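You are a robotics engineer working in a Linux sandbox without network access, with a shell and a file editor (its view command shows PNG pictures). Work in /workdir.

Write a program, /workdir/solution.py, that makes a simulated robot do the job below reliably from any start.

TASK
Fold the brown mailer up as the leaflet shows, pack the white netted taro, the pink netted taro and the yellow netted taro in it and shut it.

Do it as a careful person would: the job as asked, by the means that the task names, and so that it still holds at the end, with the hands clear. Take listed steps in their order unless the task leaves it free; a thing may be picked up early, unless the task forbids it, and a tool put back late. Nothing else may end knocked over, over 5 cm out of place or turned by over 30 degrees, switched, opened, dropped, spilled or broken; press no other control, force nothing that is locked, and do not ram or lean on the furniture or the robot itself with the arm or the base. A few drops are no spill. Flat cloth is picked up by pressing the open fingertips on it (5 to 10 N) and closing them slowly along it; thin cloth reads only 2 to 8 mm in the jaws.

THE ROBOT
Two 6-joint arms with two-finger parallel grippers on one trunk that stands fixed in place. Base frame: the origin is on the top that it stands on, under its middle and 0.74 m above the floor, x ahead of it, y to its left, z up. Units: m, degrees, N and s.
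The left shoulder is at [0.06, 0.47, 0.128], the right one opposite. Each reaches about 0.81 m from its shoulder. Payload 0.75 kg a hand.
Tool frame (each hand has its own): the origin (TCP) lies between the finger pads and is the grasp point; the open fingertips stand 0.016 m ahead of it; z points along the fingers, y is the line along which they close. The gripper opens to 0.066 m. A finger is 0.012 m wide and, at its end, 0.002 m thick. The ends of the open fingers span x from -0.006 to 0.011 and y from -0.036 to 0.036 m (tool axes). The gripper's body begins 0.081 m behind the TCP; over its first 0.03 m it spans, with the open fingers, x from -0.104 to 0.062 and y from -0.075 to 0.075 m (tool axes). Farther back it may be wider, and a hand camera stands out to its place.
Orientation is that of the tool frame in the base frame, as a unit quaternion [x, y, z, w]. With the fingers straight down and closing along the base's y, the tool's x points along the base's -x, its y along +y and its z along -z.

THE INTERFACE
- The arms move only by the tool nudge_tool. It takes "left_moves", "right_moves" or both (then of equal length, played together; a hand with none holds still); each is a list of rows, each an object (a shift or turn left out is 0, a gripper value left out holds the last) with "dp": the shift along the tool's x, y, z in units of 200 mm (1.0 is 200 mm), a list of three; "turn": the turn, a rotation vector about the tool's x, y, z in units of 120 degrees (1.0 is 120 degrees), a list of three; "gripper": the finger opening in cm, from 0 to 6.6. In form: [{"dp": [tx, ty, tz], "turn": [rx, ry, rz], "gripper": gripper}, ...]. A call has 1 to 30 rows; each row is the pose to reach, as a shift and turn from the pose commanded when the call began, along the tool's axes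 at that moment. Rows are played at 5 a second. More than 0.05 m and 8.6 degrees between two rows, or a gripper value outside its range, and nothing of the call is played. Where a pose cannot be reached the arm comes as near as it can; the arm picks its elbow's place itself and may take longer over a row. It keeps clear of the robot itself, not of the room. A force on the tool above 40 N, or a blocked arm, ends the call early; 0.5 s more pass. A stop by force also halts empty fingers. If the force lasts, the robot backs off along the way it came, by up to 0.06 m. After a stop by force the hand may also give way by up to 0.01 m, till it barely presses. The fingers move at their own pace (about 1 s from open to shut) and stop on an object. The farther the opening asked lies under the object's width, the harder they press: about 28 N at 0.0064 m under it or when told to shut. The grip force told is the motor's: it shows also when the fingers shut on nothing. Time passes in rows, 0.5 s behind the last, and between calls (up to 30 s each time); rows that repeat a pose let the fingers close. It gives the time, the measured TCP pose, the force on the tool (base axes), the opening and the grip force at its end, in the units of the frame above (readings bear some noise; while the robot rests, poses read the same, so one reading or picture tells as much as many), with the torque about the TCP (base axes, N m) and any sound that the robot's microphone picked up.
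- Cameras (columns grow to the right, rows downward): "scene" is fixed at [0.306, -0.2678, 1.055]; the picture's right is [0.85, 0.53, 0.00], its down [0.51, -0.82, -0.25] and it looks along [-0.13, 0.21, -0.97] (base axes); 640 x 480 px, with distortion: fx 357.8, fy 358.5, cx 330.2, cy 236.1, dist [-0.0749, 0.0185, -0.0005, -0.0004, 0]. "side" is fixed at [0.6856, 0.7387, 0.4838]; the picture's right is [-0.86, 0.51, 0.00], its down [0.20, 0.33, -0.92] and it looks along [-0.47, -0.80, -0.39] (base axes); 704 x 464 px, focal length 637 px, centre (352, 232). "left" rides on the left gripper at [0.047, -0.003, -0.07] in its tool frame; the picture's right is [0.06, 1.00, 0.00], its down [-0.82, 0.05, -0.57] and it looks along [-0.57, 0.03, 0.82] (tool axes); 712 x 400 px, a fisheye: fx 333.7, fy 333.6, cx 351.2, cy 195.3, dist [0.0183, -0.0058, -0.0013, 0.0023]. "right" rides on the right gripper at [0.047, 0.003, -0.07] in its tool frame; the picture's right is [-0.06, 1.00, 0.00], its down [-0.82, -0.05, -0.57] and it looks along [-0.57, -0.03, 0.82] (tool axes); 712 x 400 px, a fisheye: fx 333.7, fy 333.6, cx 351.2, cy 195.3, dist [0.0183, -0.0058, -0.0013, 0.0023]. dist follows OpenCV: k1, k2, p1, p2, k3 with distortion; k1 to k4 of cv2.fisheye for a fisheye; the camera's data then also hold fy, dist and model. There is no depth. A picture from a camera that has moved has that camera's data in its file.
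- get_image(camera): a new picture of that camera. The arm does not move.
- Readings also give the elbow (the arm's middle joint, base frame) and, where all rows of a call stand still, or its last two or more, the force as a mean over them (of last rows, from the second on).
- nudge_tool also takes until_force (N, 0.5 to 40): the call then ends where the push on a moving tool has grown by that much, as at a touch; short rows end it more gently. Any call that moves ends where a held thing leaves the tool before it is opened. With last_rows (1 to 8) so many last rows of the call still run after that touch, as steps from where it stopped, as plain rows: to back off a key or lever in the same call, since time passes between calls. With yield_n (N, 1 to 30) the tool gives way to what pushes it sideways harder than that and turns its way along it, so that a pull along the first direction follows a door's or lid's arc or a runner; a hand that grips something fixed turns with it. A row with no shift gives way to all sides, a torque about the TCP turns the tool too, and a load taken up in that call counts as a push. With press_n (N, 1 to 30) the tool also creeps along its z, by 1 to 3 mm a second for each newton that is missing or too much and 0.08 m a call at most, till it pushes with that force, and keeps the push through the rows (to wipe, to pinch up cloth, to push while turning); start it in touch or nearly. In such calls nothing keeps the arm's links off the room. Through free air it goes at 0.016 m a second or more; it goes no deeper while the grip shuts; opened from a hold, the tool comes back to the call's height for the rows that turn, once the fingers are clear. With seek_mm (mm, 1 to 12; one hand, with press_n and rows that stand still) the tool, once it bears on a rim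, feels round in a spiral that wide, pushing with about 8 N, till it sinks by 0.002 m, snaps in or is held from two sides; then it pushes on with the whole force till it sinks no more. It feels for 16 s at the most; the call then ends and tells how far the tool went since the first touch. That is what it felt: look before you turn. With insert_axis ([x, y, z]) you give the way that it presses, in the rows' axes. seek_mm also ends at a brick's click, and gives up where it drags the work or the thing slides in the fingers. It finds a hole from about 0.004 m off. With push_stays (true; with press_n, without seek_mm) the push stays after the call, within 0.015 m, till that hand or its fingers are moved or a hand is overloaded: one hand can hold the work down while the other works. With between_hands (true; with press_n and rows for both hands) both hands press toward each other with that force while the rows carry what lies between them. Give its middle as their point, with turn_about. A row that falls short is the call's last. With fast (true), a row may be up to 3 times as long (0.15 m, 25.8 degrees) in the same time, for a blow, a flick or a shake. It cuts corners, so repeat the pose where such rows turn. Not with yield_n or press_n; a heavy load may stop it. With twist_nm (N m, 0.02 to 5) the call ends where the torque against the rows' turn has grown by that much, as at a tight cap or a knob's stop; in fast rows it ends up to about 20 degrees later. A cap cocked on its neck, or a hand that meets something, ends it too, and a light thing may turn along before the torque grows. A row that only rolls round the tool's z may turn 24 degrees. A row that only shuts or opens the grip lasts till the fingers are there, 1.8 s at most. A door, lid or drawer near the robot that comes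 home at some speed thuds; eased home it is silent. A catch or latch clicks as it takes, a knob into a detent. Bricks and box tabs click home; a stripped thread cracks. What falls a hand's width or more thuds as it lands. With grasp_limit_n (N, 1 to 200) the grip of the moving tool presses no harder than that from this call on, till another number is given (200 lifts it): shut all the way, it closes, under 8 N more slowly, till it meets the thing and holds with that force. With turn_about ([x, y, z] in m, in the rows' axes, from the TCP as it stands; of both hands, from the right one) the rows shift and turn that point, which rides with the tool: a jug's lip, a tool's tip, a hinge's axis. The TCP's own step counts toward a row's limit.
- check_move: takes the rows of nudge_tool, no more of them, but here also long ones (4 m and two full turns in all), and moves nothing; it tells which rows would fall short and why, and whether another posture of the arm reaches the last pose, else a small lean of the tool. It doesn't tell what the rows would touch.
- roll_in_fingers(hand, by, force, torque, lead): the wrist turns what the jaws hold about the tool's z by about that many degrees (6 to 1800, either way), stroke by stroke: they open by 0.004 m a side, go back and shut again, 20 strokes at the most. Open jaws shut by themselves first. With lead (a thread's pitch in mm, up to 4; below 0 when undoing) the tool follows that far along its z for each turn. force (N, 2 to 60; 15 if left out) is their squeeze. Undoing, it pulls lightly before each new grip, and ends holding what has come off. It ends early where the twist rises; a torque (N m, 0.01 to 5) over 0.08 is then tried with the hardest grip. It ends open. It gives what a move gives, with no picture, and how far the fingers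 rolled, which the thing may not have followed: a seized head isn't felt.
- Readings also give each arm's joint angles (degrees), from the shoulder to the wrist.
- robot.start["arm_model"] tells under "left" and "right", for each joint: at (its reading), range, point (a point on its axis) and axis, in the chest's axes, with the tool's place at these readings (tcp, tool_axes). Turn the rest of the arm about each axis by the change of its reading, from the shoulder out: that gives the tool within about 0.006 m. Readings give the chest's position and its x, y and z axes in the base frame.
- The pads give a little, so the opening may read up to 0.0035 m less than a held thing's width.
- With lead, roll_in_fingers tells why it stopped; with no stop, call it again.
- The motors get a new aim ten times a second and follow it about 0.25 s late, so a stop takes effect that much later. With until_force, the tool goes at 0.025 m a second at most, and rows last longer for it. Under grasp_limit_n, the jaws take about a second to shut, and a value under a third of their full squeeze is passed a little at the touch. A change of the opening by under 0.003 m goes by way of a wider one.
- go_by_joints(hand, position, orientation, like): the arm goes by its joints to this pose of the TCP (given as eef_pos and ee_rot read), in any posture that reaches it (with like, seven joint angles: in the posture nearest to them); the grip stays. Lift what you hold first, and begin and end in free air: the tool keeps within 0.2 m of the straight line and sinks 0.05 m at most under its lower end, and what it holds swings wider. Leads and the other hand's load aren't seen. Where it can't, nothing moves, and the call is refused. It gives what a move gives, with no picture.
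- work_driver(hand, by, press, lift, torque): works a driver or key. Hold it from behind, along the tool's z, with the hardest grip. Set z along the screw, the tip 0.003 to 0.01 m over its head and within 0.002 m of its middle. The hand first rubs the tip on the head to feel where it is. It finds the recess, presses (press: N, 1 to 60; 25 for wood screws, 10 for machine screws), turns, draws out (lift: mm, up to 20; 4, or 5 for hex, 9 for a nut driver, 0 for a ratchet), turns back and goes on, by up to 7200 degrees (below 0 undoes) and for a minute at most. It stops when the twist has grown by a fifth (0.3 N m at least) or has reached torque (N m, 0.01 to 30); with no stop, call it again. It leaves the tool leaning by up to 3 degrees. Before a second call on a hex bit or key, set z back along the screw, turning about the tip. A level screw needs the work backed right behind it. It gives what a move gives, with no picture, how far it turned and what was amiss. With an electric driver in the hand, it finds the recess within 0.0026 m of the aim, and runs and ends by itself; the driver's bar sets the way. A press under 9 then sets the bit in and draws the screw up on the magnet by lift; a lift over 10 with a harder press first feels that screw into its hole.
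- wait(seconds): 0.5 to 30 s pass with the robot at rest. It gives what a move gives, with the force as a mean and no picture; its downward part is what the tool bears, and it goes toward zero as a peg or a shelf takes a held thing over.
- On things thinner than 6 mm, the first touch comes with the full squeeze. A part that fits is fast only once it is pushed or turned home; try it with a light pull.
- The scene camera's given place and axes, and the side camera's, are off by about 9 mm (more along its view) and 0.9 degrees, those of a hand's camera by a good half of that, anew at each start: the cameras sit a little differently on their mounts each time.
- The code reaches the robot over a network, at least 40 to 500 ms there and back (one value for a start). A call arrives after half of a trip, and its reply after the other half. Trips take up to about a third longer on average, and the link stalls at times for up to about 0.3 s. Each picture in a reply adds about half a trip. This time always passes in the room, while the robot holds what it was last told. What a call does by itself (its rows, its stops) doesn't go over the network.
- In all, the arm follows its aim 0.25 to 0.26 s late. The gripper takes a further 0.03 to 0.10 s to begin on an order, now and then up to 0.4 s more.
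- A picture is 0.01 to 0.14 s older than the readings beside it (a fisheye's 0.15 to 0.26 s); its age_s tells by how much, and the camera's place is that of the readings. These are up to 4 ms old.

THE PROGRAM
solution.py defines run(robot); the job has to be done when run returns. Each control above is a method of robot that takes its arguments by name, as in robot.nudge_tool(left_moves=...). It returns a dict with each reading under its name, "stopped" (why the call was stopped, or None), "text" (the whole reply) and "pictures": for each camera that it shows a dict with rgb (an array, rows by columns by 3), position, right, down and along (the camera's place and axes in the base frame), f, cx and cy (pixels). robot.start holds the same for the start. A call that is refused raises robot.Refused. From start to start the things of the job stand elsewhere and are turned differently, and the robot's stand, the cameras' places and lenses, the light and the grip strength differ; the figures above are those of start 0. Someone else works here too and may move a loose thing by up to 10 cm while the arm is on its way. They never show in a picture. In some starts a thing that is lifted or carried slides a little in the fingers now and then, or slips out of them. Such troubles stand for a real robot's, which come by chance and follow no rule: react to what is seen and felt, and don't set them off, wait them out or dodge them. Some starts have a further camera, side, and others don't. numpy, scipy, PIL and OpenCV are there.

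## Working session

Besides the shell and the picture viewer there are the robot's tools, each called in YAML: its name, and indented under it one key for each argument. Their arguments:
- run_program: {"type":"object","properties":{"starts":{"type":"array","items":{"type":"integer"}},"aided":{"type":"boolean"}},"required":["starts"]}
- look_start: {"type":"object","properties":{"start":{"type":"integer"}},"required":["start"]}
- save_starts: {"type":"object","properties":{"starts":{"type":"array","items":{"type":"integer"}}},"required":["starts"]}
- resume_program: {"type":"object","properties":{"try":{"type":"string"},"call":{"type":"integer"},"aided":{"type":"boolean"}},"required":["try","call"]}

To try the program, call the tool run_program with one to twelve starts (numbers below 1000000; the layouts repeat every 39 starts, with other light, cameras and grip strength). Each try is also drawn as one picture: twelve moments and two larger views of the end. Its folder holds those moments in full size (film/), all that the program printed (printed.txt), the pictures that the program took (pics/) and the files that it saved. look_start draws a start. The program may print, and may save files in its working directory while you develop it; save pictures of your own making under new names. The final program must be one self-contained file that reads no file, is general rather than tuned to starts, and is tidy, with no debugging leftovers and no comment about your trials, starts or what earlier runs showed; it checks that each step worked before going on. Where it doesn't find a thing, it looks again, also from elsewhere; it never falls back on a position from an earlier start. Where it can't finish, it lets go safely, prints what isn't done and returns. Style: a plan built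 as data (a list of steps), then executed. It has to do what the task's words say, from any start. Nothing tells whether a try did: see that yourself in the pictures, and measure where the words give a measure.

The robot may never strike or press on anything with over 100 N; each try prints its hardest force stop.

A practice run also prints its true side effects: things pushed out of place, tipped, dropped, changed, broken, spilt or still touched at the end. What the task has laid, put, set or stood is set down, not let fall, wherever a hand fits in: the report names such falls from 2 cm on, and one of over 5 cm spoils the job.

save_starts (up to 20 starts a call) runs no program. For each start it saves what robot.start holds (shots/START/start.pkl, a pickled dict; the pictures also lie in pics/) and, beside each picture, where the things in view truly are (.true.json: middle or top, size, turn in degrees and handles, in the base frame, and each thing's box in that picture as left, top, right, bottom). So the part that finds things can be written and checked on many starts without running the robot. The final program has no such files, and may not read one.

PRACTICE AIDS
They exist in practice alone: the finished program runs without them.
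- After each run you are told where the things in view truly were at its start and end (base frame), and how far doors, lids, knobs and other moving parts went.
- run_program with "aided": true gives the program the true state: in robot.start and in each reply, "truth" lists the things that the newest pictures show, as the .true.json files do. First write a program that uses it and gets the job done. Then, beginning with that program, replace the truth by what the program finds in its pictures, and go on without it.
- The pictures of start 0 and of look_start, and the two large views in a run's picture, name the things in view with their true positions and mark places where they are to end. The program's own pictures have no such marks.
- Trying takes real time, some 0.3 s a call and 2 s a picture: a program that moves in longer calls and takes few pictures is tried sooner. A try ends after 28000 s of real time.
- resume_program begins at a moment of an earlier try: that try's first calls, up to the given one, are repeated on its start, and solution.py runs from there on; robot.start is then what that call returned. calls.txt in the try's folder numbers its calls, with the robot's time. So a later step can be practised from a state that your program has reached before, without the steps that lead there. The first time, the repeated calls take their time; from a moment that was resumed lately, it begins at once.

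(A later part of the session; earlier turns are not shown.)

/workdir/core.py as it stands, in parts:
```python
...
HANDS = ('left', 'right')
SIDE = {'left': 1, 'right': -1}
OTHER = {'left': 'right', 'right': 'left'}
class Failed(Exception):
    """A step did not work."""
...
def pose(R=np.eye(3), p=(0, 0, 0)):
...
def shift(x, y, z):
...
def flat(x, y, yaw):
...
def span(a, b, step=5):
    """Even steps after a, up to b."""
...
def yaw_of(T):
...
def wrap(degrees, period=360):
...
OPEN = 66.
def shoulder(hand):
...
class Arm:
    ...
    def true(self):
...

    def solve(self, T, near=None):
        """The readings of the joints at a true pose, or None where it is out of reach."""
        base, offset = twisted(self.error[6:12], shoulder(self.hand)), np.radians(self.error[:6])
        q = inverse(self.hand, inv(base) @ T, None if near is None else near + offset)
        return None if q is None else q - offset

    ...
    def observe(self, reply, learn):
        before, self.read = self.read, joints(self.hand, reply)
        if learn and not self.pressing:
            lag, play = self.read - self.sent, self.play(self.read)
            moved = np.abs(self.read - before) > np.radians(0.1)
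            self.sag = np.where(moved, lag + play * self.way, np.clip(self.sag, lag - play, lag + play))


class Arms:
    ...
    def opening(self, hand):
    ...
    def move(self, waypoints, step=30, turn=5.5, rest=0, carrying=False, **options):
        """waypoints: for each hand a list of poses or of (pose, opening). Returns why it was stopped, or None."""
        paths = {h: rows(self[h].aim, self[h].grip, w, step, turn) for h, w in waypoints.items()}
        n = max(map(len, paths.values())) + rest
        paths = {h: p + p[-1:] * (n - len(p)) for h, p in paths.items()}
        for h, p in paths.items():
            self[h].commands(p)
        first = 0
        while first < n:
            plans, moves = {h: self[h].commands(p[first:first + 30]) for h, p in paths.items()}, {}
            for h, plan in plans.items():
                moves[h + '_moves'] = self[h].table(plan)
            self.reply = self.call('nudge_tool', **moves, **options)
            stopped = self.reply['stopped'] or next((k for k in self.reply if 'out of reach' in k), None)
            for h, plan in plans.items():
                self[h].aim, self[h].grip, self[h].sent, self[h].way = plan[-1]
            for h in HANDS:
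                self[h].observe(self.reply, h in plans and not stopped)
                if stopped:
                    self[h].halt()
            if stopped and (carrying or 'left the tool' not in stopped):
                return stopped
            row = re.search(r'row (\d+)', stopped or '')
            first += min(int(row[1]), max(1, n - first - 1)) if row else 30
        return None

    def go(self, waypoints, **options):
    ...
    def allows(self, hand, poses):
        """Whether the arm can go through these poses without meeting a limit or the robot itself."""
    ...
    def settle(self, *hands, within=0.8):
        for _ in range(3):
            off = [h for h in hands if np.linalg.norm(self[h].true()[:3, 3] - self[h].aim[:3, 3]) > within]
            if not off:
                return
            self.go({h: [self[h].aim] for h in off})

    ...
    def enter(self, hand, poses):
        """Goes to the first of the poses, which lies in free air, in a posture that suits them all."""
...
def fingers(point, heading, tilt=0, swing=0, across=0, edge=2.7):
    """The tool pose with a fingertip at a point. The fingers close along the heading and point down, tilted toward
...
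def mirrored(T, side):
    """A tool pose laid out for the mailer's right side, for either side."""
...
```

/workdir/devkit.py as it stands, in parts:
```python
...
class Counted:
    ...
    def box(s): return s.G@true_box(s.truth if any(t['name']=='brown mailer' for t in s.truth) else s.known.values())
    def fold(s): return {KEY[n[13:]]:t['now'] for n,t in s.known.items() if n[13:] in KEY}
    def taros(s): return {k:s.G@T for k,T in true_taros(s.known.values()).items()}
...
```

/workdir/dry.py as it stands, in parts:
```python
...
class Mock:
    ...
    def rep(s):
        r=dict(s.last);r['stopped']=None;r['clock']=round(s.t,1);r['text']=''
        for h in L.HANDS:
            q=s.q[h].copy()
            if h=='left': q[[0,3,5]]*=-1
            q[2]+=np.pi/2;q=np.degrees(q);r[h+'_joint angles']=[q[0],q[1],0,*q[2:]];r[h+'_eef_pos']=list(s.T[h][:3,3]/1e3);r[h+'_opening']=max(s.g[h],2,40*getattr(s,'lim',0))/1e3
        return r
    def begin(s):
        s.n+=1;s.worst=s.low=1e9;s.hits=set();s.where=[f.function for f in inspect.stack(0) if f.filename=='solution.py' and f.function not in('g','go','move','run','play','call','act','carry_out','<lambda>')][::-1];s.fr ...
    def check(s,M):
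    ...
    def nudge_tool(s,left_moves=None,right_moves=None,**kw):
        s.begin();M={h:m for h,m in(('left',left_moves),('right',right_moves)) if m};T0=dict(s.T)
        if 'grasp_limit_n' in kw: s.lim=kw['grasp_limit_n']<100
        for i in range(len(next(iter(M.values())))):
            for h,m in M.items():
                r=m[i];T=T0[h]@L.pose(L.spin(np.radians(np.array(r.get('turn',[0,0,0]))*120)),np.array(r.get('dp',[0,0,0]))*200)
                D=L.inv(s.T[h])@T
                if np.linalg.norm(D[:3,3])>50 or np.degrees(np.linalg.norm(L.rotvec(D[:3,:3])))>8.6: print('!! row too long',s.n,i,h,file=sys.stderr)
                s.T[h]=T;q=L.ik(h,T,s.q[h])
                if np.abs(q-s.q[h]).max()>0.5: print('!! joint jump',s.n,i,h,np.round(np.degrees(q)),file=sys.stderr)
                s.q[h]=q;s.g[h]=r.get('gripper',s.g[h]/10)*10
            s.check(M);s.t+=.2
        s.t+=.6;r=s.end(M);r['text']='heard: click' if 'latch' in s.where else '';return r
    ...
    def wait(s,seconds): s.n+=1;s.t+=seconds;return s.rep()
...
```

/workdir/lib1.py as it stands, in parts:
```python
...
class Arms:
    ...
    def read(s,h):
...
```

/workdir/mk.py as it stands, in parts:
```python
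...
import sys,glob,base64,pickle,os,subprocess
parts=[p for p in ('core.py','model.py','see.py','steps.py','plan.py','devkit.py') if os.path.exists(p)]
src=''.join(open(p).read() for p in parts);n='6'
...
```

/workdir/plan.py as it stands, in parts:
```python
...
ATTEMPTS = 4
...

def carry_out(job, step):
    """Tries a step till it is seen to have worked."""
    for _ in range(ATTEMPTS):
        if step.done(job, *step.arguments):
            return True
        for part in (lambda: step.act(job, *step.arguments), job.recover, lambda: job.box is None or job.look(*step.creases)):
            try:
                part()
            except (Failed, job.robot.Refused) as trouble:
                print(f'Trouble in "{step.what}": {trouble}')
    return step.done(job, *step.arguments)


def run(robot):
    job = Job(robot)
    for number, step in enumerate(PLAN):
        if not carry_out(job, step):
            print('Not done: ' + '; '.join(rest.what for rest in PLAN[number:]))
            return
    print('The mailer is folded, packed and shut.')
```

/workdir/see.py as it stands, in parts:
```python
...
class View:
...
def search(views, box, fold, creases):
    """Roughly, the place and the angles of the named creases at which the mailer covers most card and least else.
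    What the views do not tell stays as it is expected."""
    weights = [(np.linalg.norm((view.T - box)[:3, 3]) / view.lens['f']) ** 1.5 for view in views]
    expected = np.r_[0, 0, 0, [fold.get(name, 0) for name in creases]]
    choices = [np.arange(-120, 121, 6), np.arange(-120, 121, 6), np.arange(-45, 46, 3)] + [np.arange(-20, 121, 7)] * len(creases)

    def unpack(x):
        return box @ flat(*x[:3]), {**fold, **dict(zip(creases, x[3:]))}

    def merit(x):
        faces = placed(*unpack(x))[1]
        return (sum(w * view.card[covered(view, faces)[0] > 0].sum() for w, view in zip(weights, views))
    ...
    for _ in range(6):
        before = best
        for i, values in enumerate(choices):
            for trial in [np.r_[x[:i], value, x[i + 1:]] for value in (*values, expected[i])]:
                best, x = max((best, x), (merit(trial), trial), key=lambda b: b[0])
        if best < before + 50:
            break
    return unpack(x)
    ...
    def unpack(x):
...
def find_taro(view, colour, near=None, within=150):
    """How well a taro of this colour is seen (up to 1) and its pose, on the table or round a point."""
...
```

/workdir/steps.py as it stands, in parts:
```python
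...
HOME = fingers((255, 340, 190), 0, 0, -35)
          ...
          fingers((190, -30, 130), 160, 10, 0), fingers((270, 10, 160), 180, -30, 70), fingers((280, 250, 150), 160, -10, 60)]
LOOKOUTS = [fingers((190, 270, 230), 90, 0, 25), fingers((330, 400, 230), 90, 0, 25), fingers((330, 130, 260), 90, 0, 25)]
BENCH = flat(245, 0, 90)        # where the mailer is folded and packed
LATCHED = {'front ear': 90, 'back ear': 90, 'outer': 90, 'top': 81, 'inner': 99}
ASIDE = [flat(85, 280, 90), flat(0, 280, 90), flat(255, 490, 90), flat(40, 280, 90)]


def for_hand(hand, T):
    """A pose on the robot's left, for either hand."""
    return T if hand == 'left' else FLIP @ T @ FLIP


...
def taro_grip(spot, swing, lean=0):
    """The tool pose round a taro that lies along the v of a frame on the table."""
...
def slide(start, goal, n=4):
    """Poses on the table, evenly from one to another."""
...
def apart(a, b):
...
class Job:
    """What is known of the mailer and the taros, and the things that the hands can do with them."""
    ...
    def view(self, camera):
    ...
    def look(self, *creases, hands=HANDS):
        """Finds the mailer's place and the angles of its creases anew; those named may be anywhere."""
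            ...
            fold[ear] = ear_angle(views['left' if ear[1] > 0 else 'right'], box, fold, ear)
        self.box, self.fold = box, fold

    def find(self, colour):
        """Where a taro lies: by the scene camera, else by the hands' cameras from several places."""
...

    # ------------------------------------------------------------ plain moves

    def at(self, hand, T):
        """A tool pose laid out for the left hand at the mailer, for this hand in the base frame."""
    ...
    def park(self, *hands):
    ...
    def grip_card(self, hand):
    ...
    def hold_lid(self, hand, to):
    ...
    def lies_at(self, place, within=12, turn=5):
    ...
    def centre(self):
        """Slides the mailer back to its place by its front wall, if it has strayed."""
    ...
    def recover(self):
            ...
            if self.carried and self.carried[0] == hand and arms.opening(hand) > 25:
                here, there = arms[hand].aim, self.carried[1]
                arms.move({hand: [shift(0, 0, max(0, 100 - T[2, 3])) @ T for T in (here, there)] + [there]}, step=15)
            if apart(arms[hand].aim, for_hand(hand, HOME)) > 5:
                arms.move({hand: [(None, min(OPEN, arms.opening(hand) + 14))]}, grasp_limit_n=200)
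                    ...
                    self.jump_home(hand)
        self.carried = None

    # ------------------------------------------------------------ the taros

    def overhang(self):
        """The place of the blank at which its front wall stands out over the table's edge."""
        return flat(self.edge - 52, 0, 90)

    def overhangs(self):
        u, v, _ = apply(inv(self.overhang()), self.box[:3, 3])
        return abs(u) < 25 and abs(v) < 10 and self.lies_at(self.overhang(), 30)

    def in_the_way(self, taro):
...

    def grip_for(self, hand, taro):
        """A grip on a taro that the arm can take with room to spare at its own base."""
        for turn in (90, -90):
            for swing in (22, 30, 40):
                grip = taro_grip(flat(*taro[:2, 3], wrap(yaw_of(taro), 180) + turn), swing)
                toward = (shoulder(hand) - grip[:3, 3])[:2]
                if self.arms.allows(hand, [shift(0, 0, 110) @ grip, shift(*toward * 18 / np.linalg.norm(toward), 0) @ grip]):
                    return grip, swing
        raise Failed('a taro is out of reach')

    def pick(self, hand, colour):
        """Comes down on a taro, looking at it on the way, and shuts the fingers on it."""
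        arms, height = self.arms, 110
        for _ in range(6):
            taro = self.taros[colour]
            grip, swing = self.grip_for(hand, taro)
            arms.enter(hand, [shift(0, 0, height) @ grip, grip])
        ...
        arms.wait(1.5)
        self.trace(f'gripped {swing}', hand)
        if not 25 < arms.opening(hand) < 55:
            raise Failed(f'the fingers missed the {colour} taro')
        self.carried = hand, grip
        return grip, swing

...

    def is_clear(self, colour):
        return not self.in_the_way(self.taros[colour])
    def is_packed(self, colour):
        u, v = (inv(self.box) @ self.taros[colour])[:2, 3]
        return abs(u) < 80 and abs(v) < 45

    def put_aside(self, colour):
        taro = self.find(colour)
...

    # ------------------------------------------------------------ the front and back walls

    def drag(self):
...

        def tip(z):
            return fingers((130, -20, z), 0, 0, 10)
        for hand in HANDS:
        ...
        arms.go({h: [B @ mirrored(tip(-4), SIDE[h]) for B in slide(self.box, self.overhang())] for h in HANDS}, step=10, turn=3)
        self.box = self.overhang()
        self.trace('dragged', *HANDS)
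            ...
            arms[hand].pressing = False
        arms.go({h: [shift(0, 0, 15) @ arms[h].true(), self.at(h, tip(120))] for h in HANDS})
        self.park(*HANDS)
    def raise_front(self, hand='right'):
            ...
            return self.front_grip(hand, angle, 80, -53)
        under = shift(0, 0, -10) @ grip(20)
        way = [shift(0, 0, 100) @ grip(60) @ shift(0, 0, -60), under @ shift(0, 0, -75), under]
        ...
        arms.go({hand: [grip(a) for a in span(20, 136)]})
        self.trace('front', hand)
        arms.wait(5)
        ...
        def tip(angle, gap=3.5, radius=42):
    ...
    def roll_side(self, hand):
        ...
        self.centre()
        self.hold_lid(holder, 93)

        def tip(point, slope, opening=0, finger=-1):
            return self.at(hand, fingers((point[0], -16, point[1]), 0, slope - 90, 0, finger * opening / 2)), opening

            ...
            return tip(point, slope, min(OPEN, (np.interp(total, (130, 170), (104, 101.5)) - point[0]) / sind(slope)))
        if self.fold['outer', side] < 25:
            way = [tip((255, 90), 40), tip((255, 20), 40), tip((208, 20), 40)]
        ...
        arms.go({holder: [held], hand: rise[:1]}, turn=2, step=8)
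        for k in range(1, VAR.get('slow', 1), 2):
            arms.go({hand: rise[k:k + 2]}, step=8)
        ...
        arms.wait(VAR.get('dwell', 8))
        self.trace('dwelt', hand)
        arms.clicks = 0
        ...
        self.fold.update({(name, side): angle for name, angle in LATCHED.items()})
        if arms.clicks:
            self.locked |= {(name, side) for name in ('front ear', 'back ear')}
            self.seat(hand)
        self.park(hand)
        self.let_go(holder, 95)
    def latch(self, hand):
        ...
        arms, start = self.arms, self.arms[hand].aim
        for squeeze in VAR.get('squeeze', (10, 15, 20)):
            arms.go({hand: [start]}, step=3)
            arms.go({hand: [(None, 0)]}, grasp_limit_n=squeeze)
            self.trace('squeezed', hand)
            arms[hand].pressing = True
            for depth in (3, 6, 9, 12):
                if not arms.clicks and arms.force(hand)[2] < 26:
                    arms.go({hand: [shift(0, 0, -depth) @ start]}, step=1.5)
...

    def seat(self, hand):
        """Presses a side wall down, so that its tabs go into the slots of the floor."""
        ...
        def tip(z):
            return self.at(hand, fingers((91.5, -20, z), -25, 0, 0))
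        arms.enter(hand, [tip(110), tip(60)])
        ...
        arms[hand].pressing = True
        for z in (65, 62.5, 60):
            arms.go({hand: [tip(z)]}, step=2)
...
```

```bash
cd /workdir && for n in 7 16; do python lg.py 44 $n 16 17 | grep -E "==|dwelt|rolled|squeezed|stroke|heard|opened|seat" | sed -E 's/ d\([^)]*\)//; s/\|e\([^)]*\) //; s/ #[0-9]+\]//; s/F\(-?[0-9]+ -?[0-9]+ /F/; s/\) g/g/; s/(fe|be|o)[-+]=[0-9]+ //g; s/roll over.*//' | tr '\n' ' ' | sed 's/==/\n==/g'; done
```

```text
== 16  [dwelt t1 i-=62 t-=93 F2g35 [rolled t1 i-=109 t-=69 F1g10 [squeezed t1 F-1g8 [stroke t1 F3g8 [stroke t1 F7g8 [stroke F10g8 [stroke t1 F15g8 [squeezed t1 i-=103 t-=78 F4g9 [stroke t1 F6g9 [stroke t1 F9g9 [stroke t1 F15g9 [stroke t1 F18g9    #535 heard: click, click [opened t1 i-=100 F0g30 [seat i-=96 t-=85 F14g0 
== 17  [dwelt t+=96 i+=58 F2g34 [rolled t+=70 i+=104 F2g14 [squeezed i+=108 F4g8 [stroke F12g8 [stroke t+=77 i+=104 F14g8    #601 heard: click, click [stroke t+=80 i+=100 F17g8 [opened F2g30 [seat F12g0 
== 16  [dwelt F0g34 [rolled F-2g11 [squeezed F4g2 [stroke F3g3 [stroke front=86 F4g3 [stroke front=89 F5g3 [stroke front=92 F8g3 [squeezed front=86 F1g2 [stroke front=91 F5g2 [stroke F8g2 [stroke F12g2 [stroke F17g2 [squeezed t1 front=86 F-1g2 [stroke F5g2 [stroke F8g2 [stroke front=92 F9g2 [stroke F14g2 [opened front=87 F-2g30 [dwelt i-=63 t-=95 F2g35 [rolled i-=108 t-=70 F0g11 [squeezed F0g8 [stroke F5g8 [stroke F10g8 [stroke F13g9 [stroke t-=73 F16g9 [squeezed i-=103 t-=77 F3g8 [stroke F11g8 [stroke F15g8 [stroke F18g8    #682 heard: click, click [stroke i-=100 t-=80 F22g8 [opened F0g31 [seat F12g0 
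== 17  [dwelt t1 i+=59 t+=97 F2g34 [rolled i+=101 t+=78 F0g12 [squeezed F-0g8 [stroke F6g8 [stroke F9g8 [stroke F15g8    #755 heard: click, click [stroke F17g8 [opened t1 F0g30 [seat i+=98 t+=82 F12g0 
```

```bash
cd /workdir && cat > ed.py <<'EOF'
class F:
    def __init__(s,p): s.p=p;s.s=open(p).read()
    def sub(s,a,b,n=1):
        assert s.s.count(a)>=1 and (n==0 or s.s.count(a)==1),(s.s.count(a),a)
        s.s=s.s.replace(a,b);return s
    def between(s,a,b,new):
        i=s.s.index(a);j=s.s.index(b,i) if b else len(s.s);s.s=s.s[:i]+new+s.s[j:];return s
    def __enter__(s): return s
    def __exit__(s,e,*a):
        if e is None: open(s.p,'w').write(s.s)
EOF
python - <<'EOF'
from ed import F
with F('core.py') as f:
    f.sub('''        if learn and not self.pressing:
            lag, play = self.read - self.sent, self.play(self.read)
''','''        lag, play = self.read - self.sent, self.play(self.read)
        if learn and not self.pressing and np.abs(lag).max() < np.radians(4):
''')
    f.sub('''            row = re.search(''','''            if any(not self[h].pressing and self[h].behind() > 20 for h in plans):
                return 'a hand is held back'
            row = re.search(''')
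    f.sub('''    def solve(self, T, near=None):''','''    def behind(self):
        return np.linalg.norm((self.true() - self.aim)[:3, 3])

    def solve(self, T, near=None):''')
    f.sub("if np.linalg.norm(self[h].true()[:3, 3] - self[h].aim[:3, 3]) > within]","if self[h].behind() > within]")
with F('see.py') as f:
    f.between("    choices = [np.arange(-120","    def unpack(x):\n        return box @","""    choices = [((0, 1), np.mgrid[-180:181:36, -180:181:36].reshape(2, -1).T), (0, range(-150, 151, 6)), (1, range(-150, 151, 6)),
               (2, range(-45, 46, 3)), *((3 + i, range(-20, 121, 7)) for i in range(len(creases)))]

""")
    f.between("        for i, values in enumerate(choices):","        if best < before","""        for i, values in choices:
            for value in (*values, expected[[i]][0]):
                trial = x.copy()
                trial[[i]] = value
                best, x = max((best, x), (merit(trial), trial), key=lambda b: b[0])
""")
with F('steps.py') as f:
    f.sub("fingers((330, 130, 260), 90, 0, 25)]","fingers((330, 160, 230), 90, 0, 10)]")
    f.between("ASIDE = [","\n\n\ndef for_hand","ASIDE = [(80, 255), (0, 255), (85, 280), (5, 272), (255, 490), (42, 262)]\nLANE = 252      # at this y a hand passes between its own base and the mailer")
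    f.between("    def find(self","    # ------------------------------------------------------------ plain",'''    def look_from_elsewhere(self):
        for hand in HANDS:
            self.arms.enter(hand, [for_hand(hand, shift(70, 20, 40) @ HOME)])
        try:
            self.look(*(name for name in self.fold if name not in self.locked))
        finally:
            self.park(*HANDS)

    def find(self, colour):
        """Where a taro lies: by the scene camera, else where it was last seen, else by the hands' cameras."""
        score, taro = find_taro(self.view('scene'), colour)
        if colour in self.missed:
            score = min(score, 0.55)
        elif colour in self.taros and score < 0.75:
            return self.taros[colour]
        for T in LOOKOUTS:
            for hand in HANDS:
                if score < 0.7:
                    place = for_hand(hand, T)
                    self.arms.enter(hand, [place])
                    score, taro = max((score, taro), find_taro(self.view(hand), colour, place[:2, 3], 260), key=lambda b: b[0])
                    self.park(hand)
        if score < 0.5:
            raise Failed(f'the {colour} taro is not to be seen')
        self.missed.discard(colour)
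        self.taros[colour] = taro
        return taro

''')
    f.sub("return flat(self.edge - 52, 0, 90)","return flat(min(self.edge - 52, 334), 0, 90)")
    f.sub("return abs(u) < 25 and abs(v) < 10 and self.lies_at(self.overhang(), 30)","return abs(u) < 20 and abs(v) < 9 and self.lies_at(self.overhang(), 25, 4)")
    f.between("    def grip_for(self","    def pick(self",'''    def grip_for(self, hand, taro):
        """A grip across a taro, and its swing. Near the arm's base it has to be askew by some degrees."""
        away = (taro - shift(*shoulder(hand)))[:3, 3] * (1, 1, 0)
        away /= np.linalg.norm(away)
        axis = wrap(yaw_of(taro), 180)
        sign = np.sign(wrap(np.degrees(np.arctan2(away[1], away[0])) - axis))
        for askew in range(0, 91, 15):
            for swing, lean in ((22, 0), (22, 12), (36, 0), (36, 14)):
                grip = taro_grip(flat(*taro[:2, 3], axis + 90 + sign * askew), swing, lean * SIDE[hand])
                if self.arms.allows(hand, [shift(0, 0, 110) @ grip, shift(*-6 * away) @ grip]):
                    return grip, askew
        raise Failed('a taro is out of reach')

''')
    f.sub("grip, swing = self.grip_for(hand, taro)","grip, askew = self.grip_for(hand, taro)")
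    f.sub("f'gripped {swing}'","f'gripped {askew}'")
    f.sub("if not 25 < arms.opening(hand) < 55:","if not 25 < arms.opening(hand) < 64.5:")
    f.between("        self.carried = hand, grip\n","    def is_clear",'''        self.carried = hand, grip, colour
        return grip, askew

    def carry(self, hand, colour, grip, goal):
        """From a grip on the table to above another, round the arm's base and as low as the other taros allow."""
        way, away = [grip], (grip - shift(*shoulder(hand)))[:2, 3]
        if np.linalg.norm(away) < 200:
            way.append(shift(*away * 30 / np.linalg.norm(away), 0) @ grip)
        lane = [x for x in (way[-1][0, 3], goal[0, 3]) if x < 150]
        if len(lane) == 1:
            lane.insert(int(way[-1][0, 3] < 150), 230)
        way += [pose(goal[:3, :3], (x, LANE * SIDE[hand], goal[2, 3])) for x in lane] + [goal]
        passed = [T for a, b in zip(way, way[1:]) for T in slide(a, b, 20)]
        crossed = any(apart(T, taro) < 70 for T in passed for c, taro in self.taros.items() if c != colour)
        self.arms.go({hand: [shift(0, 0, 45 if crossed else 15) @ T for T in way] + [shift(0, 0, 15) @ goal]}, step=20, carrying=True)

    def set_down(self, hand, colour, goal):
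        arms = self.arms
        arms.go({hand: [shift(0, 0, 8) @ goal]}, step=12, carrying=True)
        arms.settle(hand)
        arms.go({hand: [goal]}, step=4)
        self.trace('down', hand)
        self.carried = None
        arms.go({hand: [(None, min(OPEN, arms.opening(hand) + 8))]}, grasp_limit_n=200)
        arms.go({hand: [goal @ shift(0, 0, -80)]}, step=15)
        score, self.taros[colour] = find_taro(self.view(hand), colour, goal[:2, 3], 60)
        self.note(colour, score, self.taros[colour])
        if score < 0.45:
            self.missed.add(colour)
            raise Failed(f'the {colour} taro is not where it was set down')

''')
    f.sub("        return abs(u) < 80 and abs(v) < 45\n","        return abs(u) < 80 and abs(v) < 45 and colour not in self.missed\n")
    f.between("    def put_aside(self","    # ------------------------------------------------------------ the front",'''    def move_aside(self, hand, colour, grip):
        spots = [T for T in (flat(x, y * SIDE[hand], 90) for x, y in ASIDE)
                 if all(apart(T, other) > 78 for c, other in self.taros.items() if c != colour)]
        spots = [T for T in spots if self.fold['back'] > 45 or not self.in_the_way(T)]
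        if not spots:
            raise Failed(f'there is no room for the {colour} taro')
        goal = taro_grip(spots[0], 22)
        self.carry(hand, colour, grip, goal)
        self.set_down(hand, colour, goal)
        self.park(hand)

    def put_aside(self, colour):
        hand = 'left' if self.find(colour)[1, 3] > 0 else 'right'
        if not self.is_clear(colour):
            self.move_aside(hand, colour, self.pick(hand, colour)[0])

    def pack(self, colour, u, v):
        """Carries a taro low to the mailer's side, looks at the mailer once more, and lifts the taro in."""
        arms = self.arms
        self.centre()
        hand = 'left' if self.find(colour)[1, 3] > self.box[1, 3] else 'right'
        if self.is_packed(colour):
            return
        grip, askew = self.pick(hand, colour)
        if askew > 15:
            self.move_aside(hand, colour, grip)
            grip, _ = self.pick(hand, colour)
        beside = taro_grip(flat(260, LANE * SIDE[hand], 90), 25)
        self.carry(hand, colour, grip, beside)
        self.look(hands=[OTHER[hand]])
        if not self.lies_at(BENCH, 25, 10):
            raise Failed('the mailer has been moved')
        near = taro_grip(self.box @ shift(150 * SIDE[hand], -15, 0), 25)
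        goal = taro_grip(self.box @ shift(u, v, 3), 25, 9 * np.sign(u))
        arms.go({hand: [shift(0, 0, 15) @ near, shift(0, 0, 84) @ near]}, step=20, carrying=True)
        arms.go({hand: [shift(max(0, v), 0, 81) @ goal]}, step=20, carrying=True)
        self.set_down(hand, colour, goal)
        arms.go({hand: [shift(0, 0, 105) @ beside]})
        self.park(hand)

''')
    f.sub("                here, there = arms[hand].aim, self.carried[1]\n                arms.move({hand: [shift(0, 0, max(0, 100 - T[2, 3])) @ T for T in (here, there)] + [there]}, step=15)\n",
          "                self.put_back(*self.carried)\n")
    f.sub("        self.carried = None\n\n    # ------------------------------------------------------------ the taros\n","""        if self.carried:
            self.missed.add(self.carried[2])
        self.carried = None

    # ------------------------------------------------------------ the taros
""")
    f.sub("    def set_down(self, hand, colour, goal):","""    def put_back(self, hand, grip, colour):
        here = self.arms[hand].aim
        if abs(here[1, 3]) < 200 and here[0, 3] > 150:
            beside = taro_grip(flat(260, LANE * SIDE[hand], 90), 25)
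            self.arms.go({hand: [shift(0, 0, 110 - T[2, 3]) @ T for T in (here, beside)]}, step=15)
            here = beside
        self.carry(hand, colour, shift(0, 0, grip[2, 3] - here[2, 3]) @ here, grip)
        self.arms.go({hand: [grip]}, step=4)

    def set_down(self, hand, colour, goal):""")
    f.between("        def tip(z):\n            return fingers((130, -20","        self.box = self.overhang()",'''        def tip(hand, box, z=None):
            """Without a height, a little below the card; nearer its shoulder the arm is stiffer."""
            T = box @ mirrored(fingers((130, -20, 0), 0, 0, 10), SIDE[hand])
            return shift(0, 0, np.interp(apart(T, shift(*shoulder(hand))), (250, 450), (-0.5, -4)) if z is None else z) @ T
        for hand in HANDS:
            arms.enter(hand, [tip(hand, self.box, 120), tip(hand, self.box)])
        arms.go({h: [(tip(h, self.box, 14), 8)] for h in HANDS})
        arms.settle(*HANDS)
        for hand in HANDS:
            arms[hand].pressing = True
        arms.go({h: [tip(h, self.box)] for h in HANDS}, step=5)
        arms.go({h: [tip(h, B) for B in slide(self.box, self.overhang())] for h in HANDS}, step=10, turn=3)
''')
    f.sub("self.at(h, tip(120))] for h in HANDS})","tip(h, self.box, 120)] for h in HANDS})")
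    f.between("        under = shift(0, 0, -10) @ grip(20)","        self.trace('front'",'''        under = shift(0, 0, -12) @ grip(26)
        way = [shift(0, 0, 100) @ grip(60) @ shift(0, 0, -60), under @ shift(0, 0, -62), under]
        arms.enter(hand, way + [grip(a) for a in span(26, 137, 20)])
        arms.go({hand: [(way[1], 50), under]})
        arms.settle(hand)
        arms.go({hand: [(grip(26), 16)]}, step=3)
        self.grip_card(hand)
        arms.go({hand: [grip(a) for a in span(26, 136)]})
''')
    f.sub("self.hold_lid(holder, 93)","self.hold_lid(holder, 91)")
    f.sub("fingers((point[0], -16, point[1]), 0, slope - 90, 0, finger","fingers((point[0], -15, point[1]), 0, slope - 90, 10, finger")
    f.sub("if self.fold['outer', side] < 25:","if self.fold['top', side] + self.fold['inner', side] < 55:")
    f.between("        for k in range(1, VAR.get('slow'","        self.trace('dwelt'","        arms.go({hand: rise[1:] + down[0]}, step=8)\n        arms.wait(4)\n")
    f.sub('''        if arms.clicks:
            self.locked |= {(name, side) for name in ('front ear', 'back ear')}
            self.seat(hand)
''','''        self.seat(hand, -20, 60)
        if not arms.clicks:
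            self.seat(hand, -5, 57)
''')
    f.sub("VAR.get('squeeze', (10, 15, 20))","(8, 8, 12, 8)")
    f.sub("            self.trace('squeezed', hand)\n","            self.trace('squeezed', hand)\n            if arms.opening(hand) < 6:\n                raise Failed('the side flap is not between the fingers')\n")
    f.sub("def seat(self, hand):","def seat(self, hand, v, down):")
    f.sub("fingers((91.5, -20, z), -25, 0, 0)","fingers((91.5, v, z), -25, 0, 0)")
    f.sub("for z in (65, 62.5, 60):","for z in span(67, down, 2.5):")
    f.sub("        self.box, self.fold = box, fold\n","""        for side in (1, -1):
            if ('outer', side) in creases and fold['outer', side] > 78:
                fold.update({(name, side): angle for name, angle in LATCHED.items()})
                self.locked |= {(name, side) for name in LATCHED}
        self.box, self.fold = box, fold
""")
with F('plan.py') as f:
    f.between("def carry_out","def run(",'''def carry_out(job, step):
    """Tries a step till it is seen to have worked."""
    def went_well(action, *arguments):
        try:
            action(job, *arguments)
            return True
        except (Failed, job.robot.Refused) as trouble:
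            print(f'Trouble in "{step.what}": {trouble}')
            return False
    for _ in range(ATTEMPTS):
        if step.done(job, *step.arguments):
            return True
        went_well(step.act, *step.arguments)
        went_well(Job.recover)
        if job.box is not None and not (went_well(Job.look, *step.creases) or went_well(Job.look_from_elsewhere)):
            return False
    return step.done(job, *step.arguments)


''')
with F('dry.py') as f:
    f.sub("'carry_out',","'carry_out','went_well',")
    f.sub("40*getattr(s,'lim',0))","getattr(s,'lim',0))").sub("s.lim=kw['grasp_limit_n']<100","s.lim={8:9,12:9,15:40}.get(kw['grasp_limit_n'],0)")
EOF
printf 'def run(robot):\n    play(begin(robot))\n' > e17.py
python mk.py e17.py && OMP_NUM_THREADS=1 timeout 500 python dry.py 30 2>&1 | cut -c1-170 | grep -v '^jump' | tail -20
```

```text
!! 47 raise_front apart 463 low -40 
!! 48 raise_front apart 464 low -37 
!! 49 raise_front>grip_card apart 466 low -28 
!! 50 raise_front apart 435 low -18 
!! 66 set_front>overfold apart 297 low 7 {('right', 'back')}
!! 358 shut apart 208 low 177 {('right', 'tuck')}
!! 370 shut apart 60 low 140 {('right', 'tuck')}
!! 371 shut apart 54 low 132 {('right', 'lid'), ('right', 'tuck')}
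!! 372 shut apart 53 low 128 {('right', 'lid'), ('right', 'tuck')}
dry ok 381 calls 852 s
```

```bash
cd /workdir && ls -lt | head -30 && wc -l core.py model.py see.py steps.py plan.py devkit.py
```

```text
total 81336
-rw-r--r--  1 agent agent    74453 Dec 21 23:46 solution.py
-rw-r--r--  1 agent agent       39 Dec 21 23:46 e17.py
-rw-r--r--  1 agent agent     5941 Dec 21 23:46 dry.py
-rw-r--r--  1 agent agent     2858 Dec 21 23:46 plan.py
-rw-r--r--  1 agent agent    33154 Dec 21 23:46 steps.py
-rw-r--r--  1 agent agent    15119 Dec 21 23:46 see.py
-rw-r--r--  1 agent agent    14461 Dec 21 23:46 core.py
-rw-r--r--  1 agent agent      421 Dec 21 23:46 ed.py
drwxr-xr-x 65 agent agent     4096 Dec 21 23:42 runs
-rw-r--r--  1 agent agent      997 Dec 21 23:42 e21.py
-rw-r--r--  1 agent agent     1084 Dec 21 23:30 t22.py
-rw-r--r--  1 agent agent      100 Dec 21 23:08 e20.py
-rw-r--r--  1 agent agent     1175 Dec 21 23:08 t21.py
-rw-r--r--  1 agent agent     6525 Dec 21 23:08 devkit.py
-rw-r--r--  1 agent agent      785 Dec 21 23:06 lg.py
-rw-r--r--  1 agent agent      160 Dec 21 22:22 e19.py
-rw-r--r--  1 agent agent     1361 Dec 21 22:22 lib2.py
-rw-r--r--  1 agent agent      628 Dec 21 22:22 mk.py
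-rw-r--r--  1 agent agent     1292 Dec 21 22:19 t20.py
-rw-r--r--  1 agent agent     1280 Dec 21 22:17 t19.py
-rw-r--r--  1 agent agent    25317 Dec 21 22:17 steps_v3.py
-rw-r--r--  1 agent agent    12433 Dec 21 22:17 see_v2.py
-rw-r--r--  1 agent agent      448 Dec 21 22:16 t18.py
-rw-r--r--  1 agent agent      531 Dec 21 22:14 t17.py
-rw-r--r--  1 agent agent       64 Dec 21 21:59 e18.py
-rw-r--r--  1 agent agent      498 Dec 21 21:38 t16.py
-rw-r--r--  1 agent agent      434 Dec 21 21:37 t15.py
-rw-r--r--  1 agent agent      464 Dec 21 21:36 t14.py
-rw-r--r--  1 agent agent     1045 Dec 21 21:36 t13.py
  367 core.py
   40 model.py
  281 see.py
  693 steps.py
   60 plan.py
  104 devkit.py
 1545 total
```

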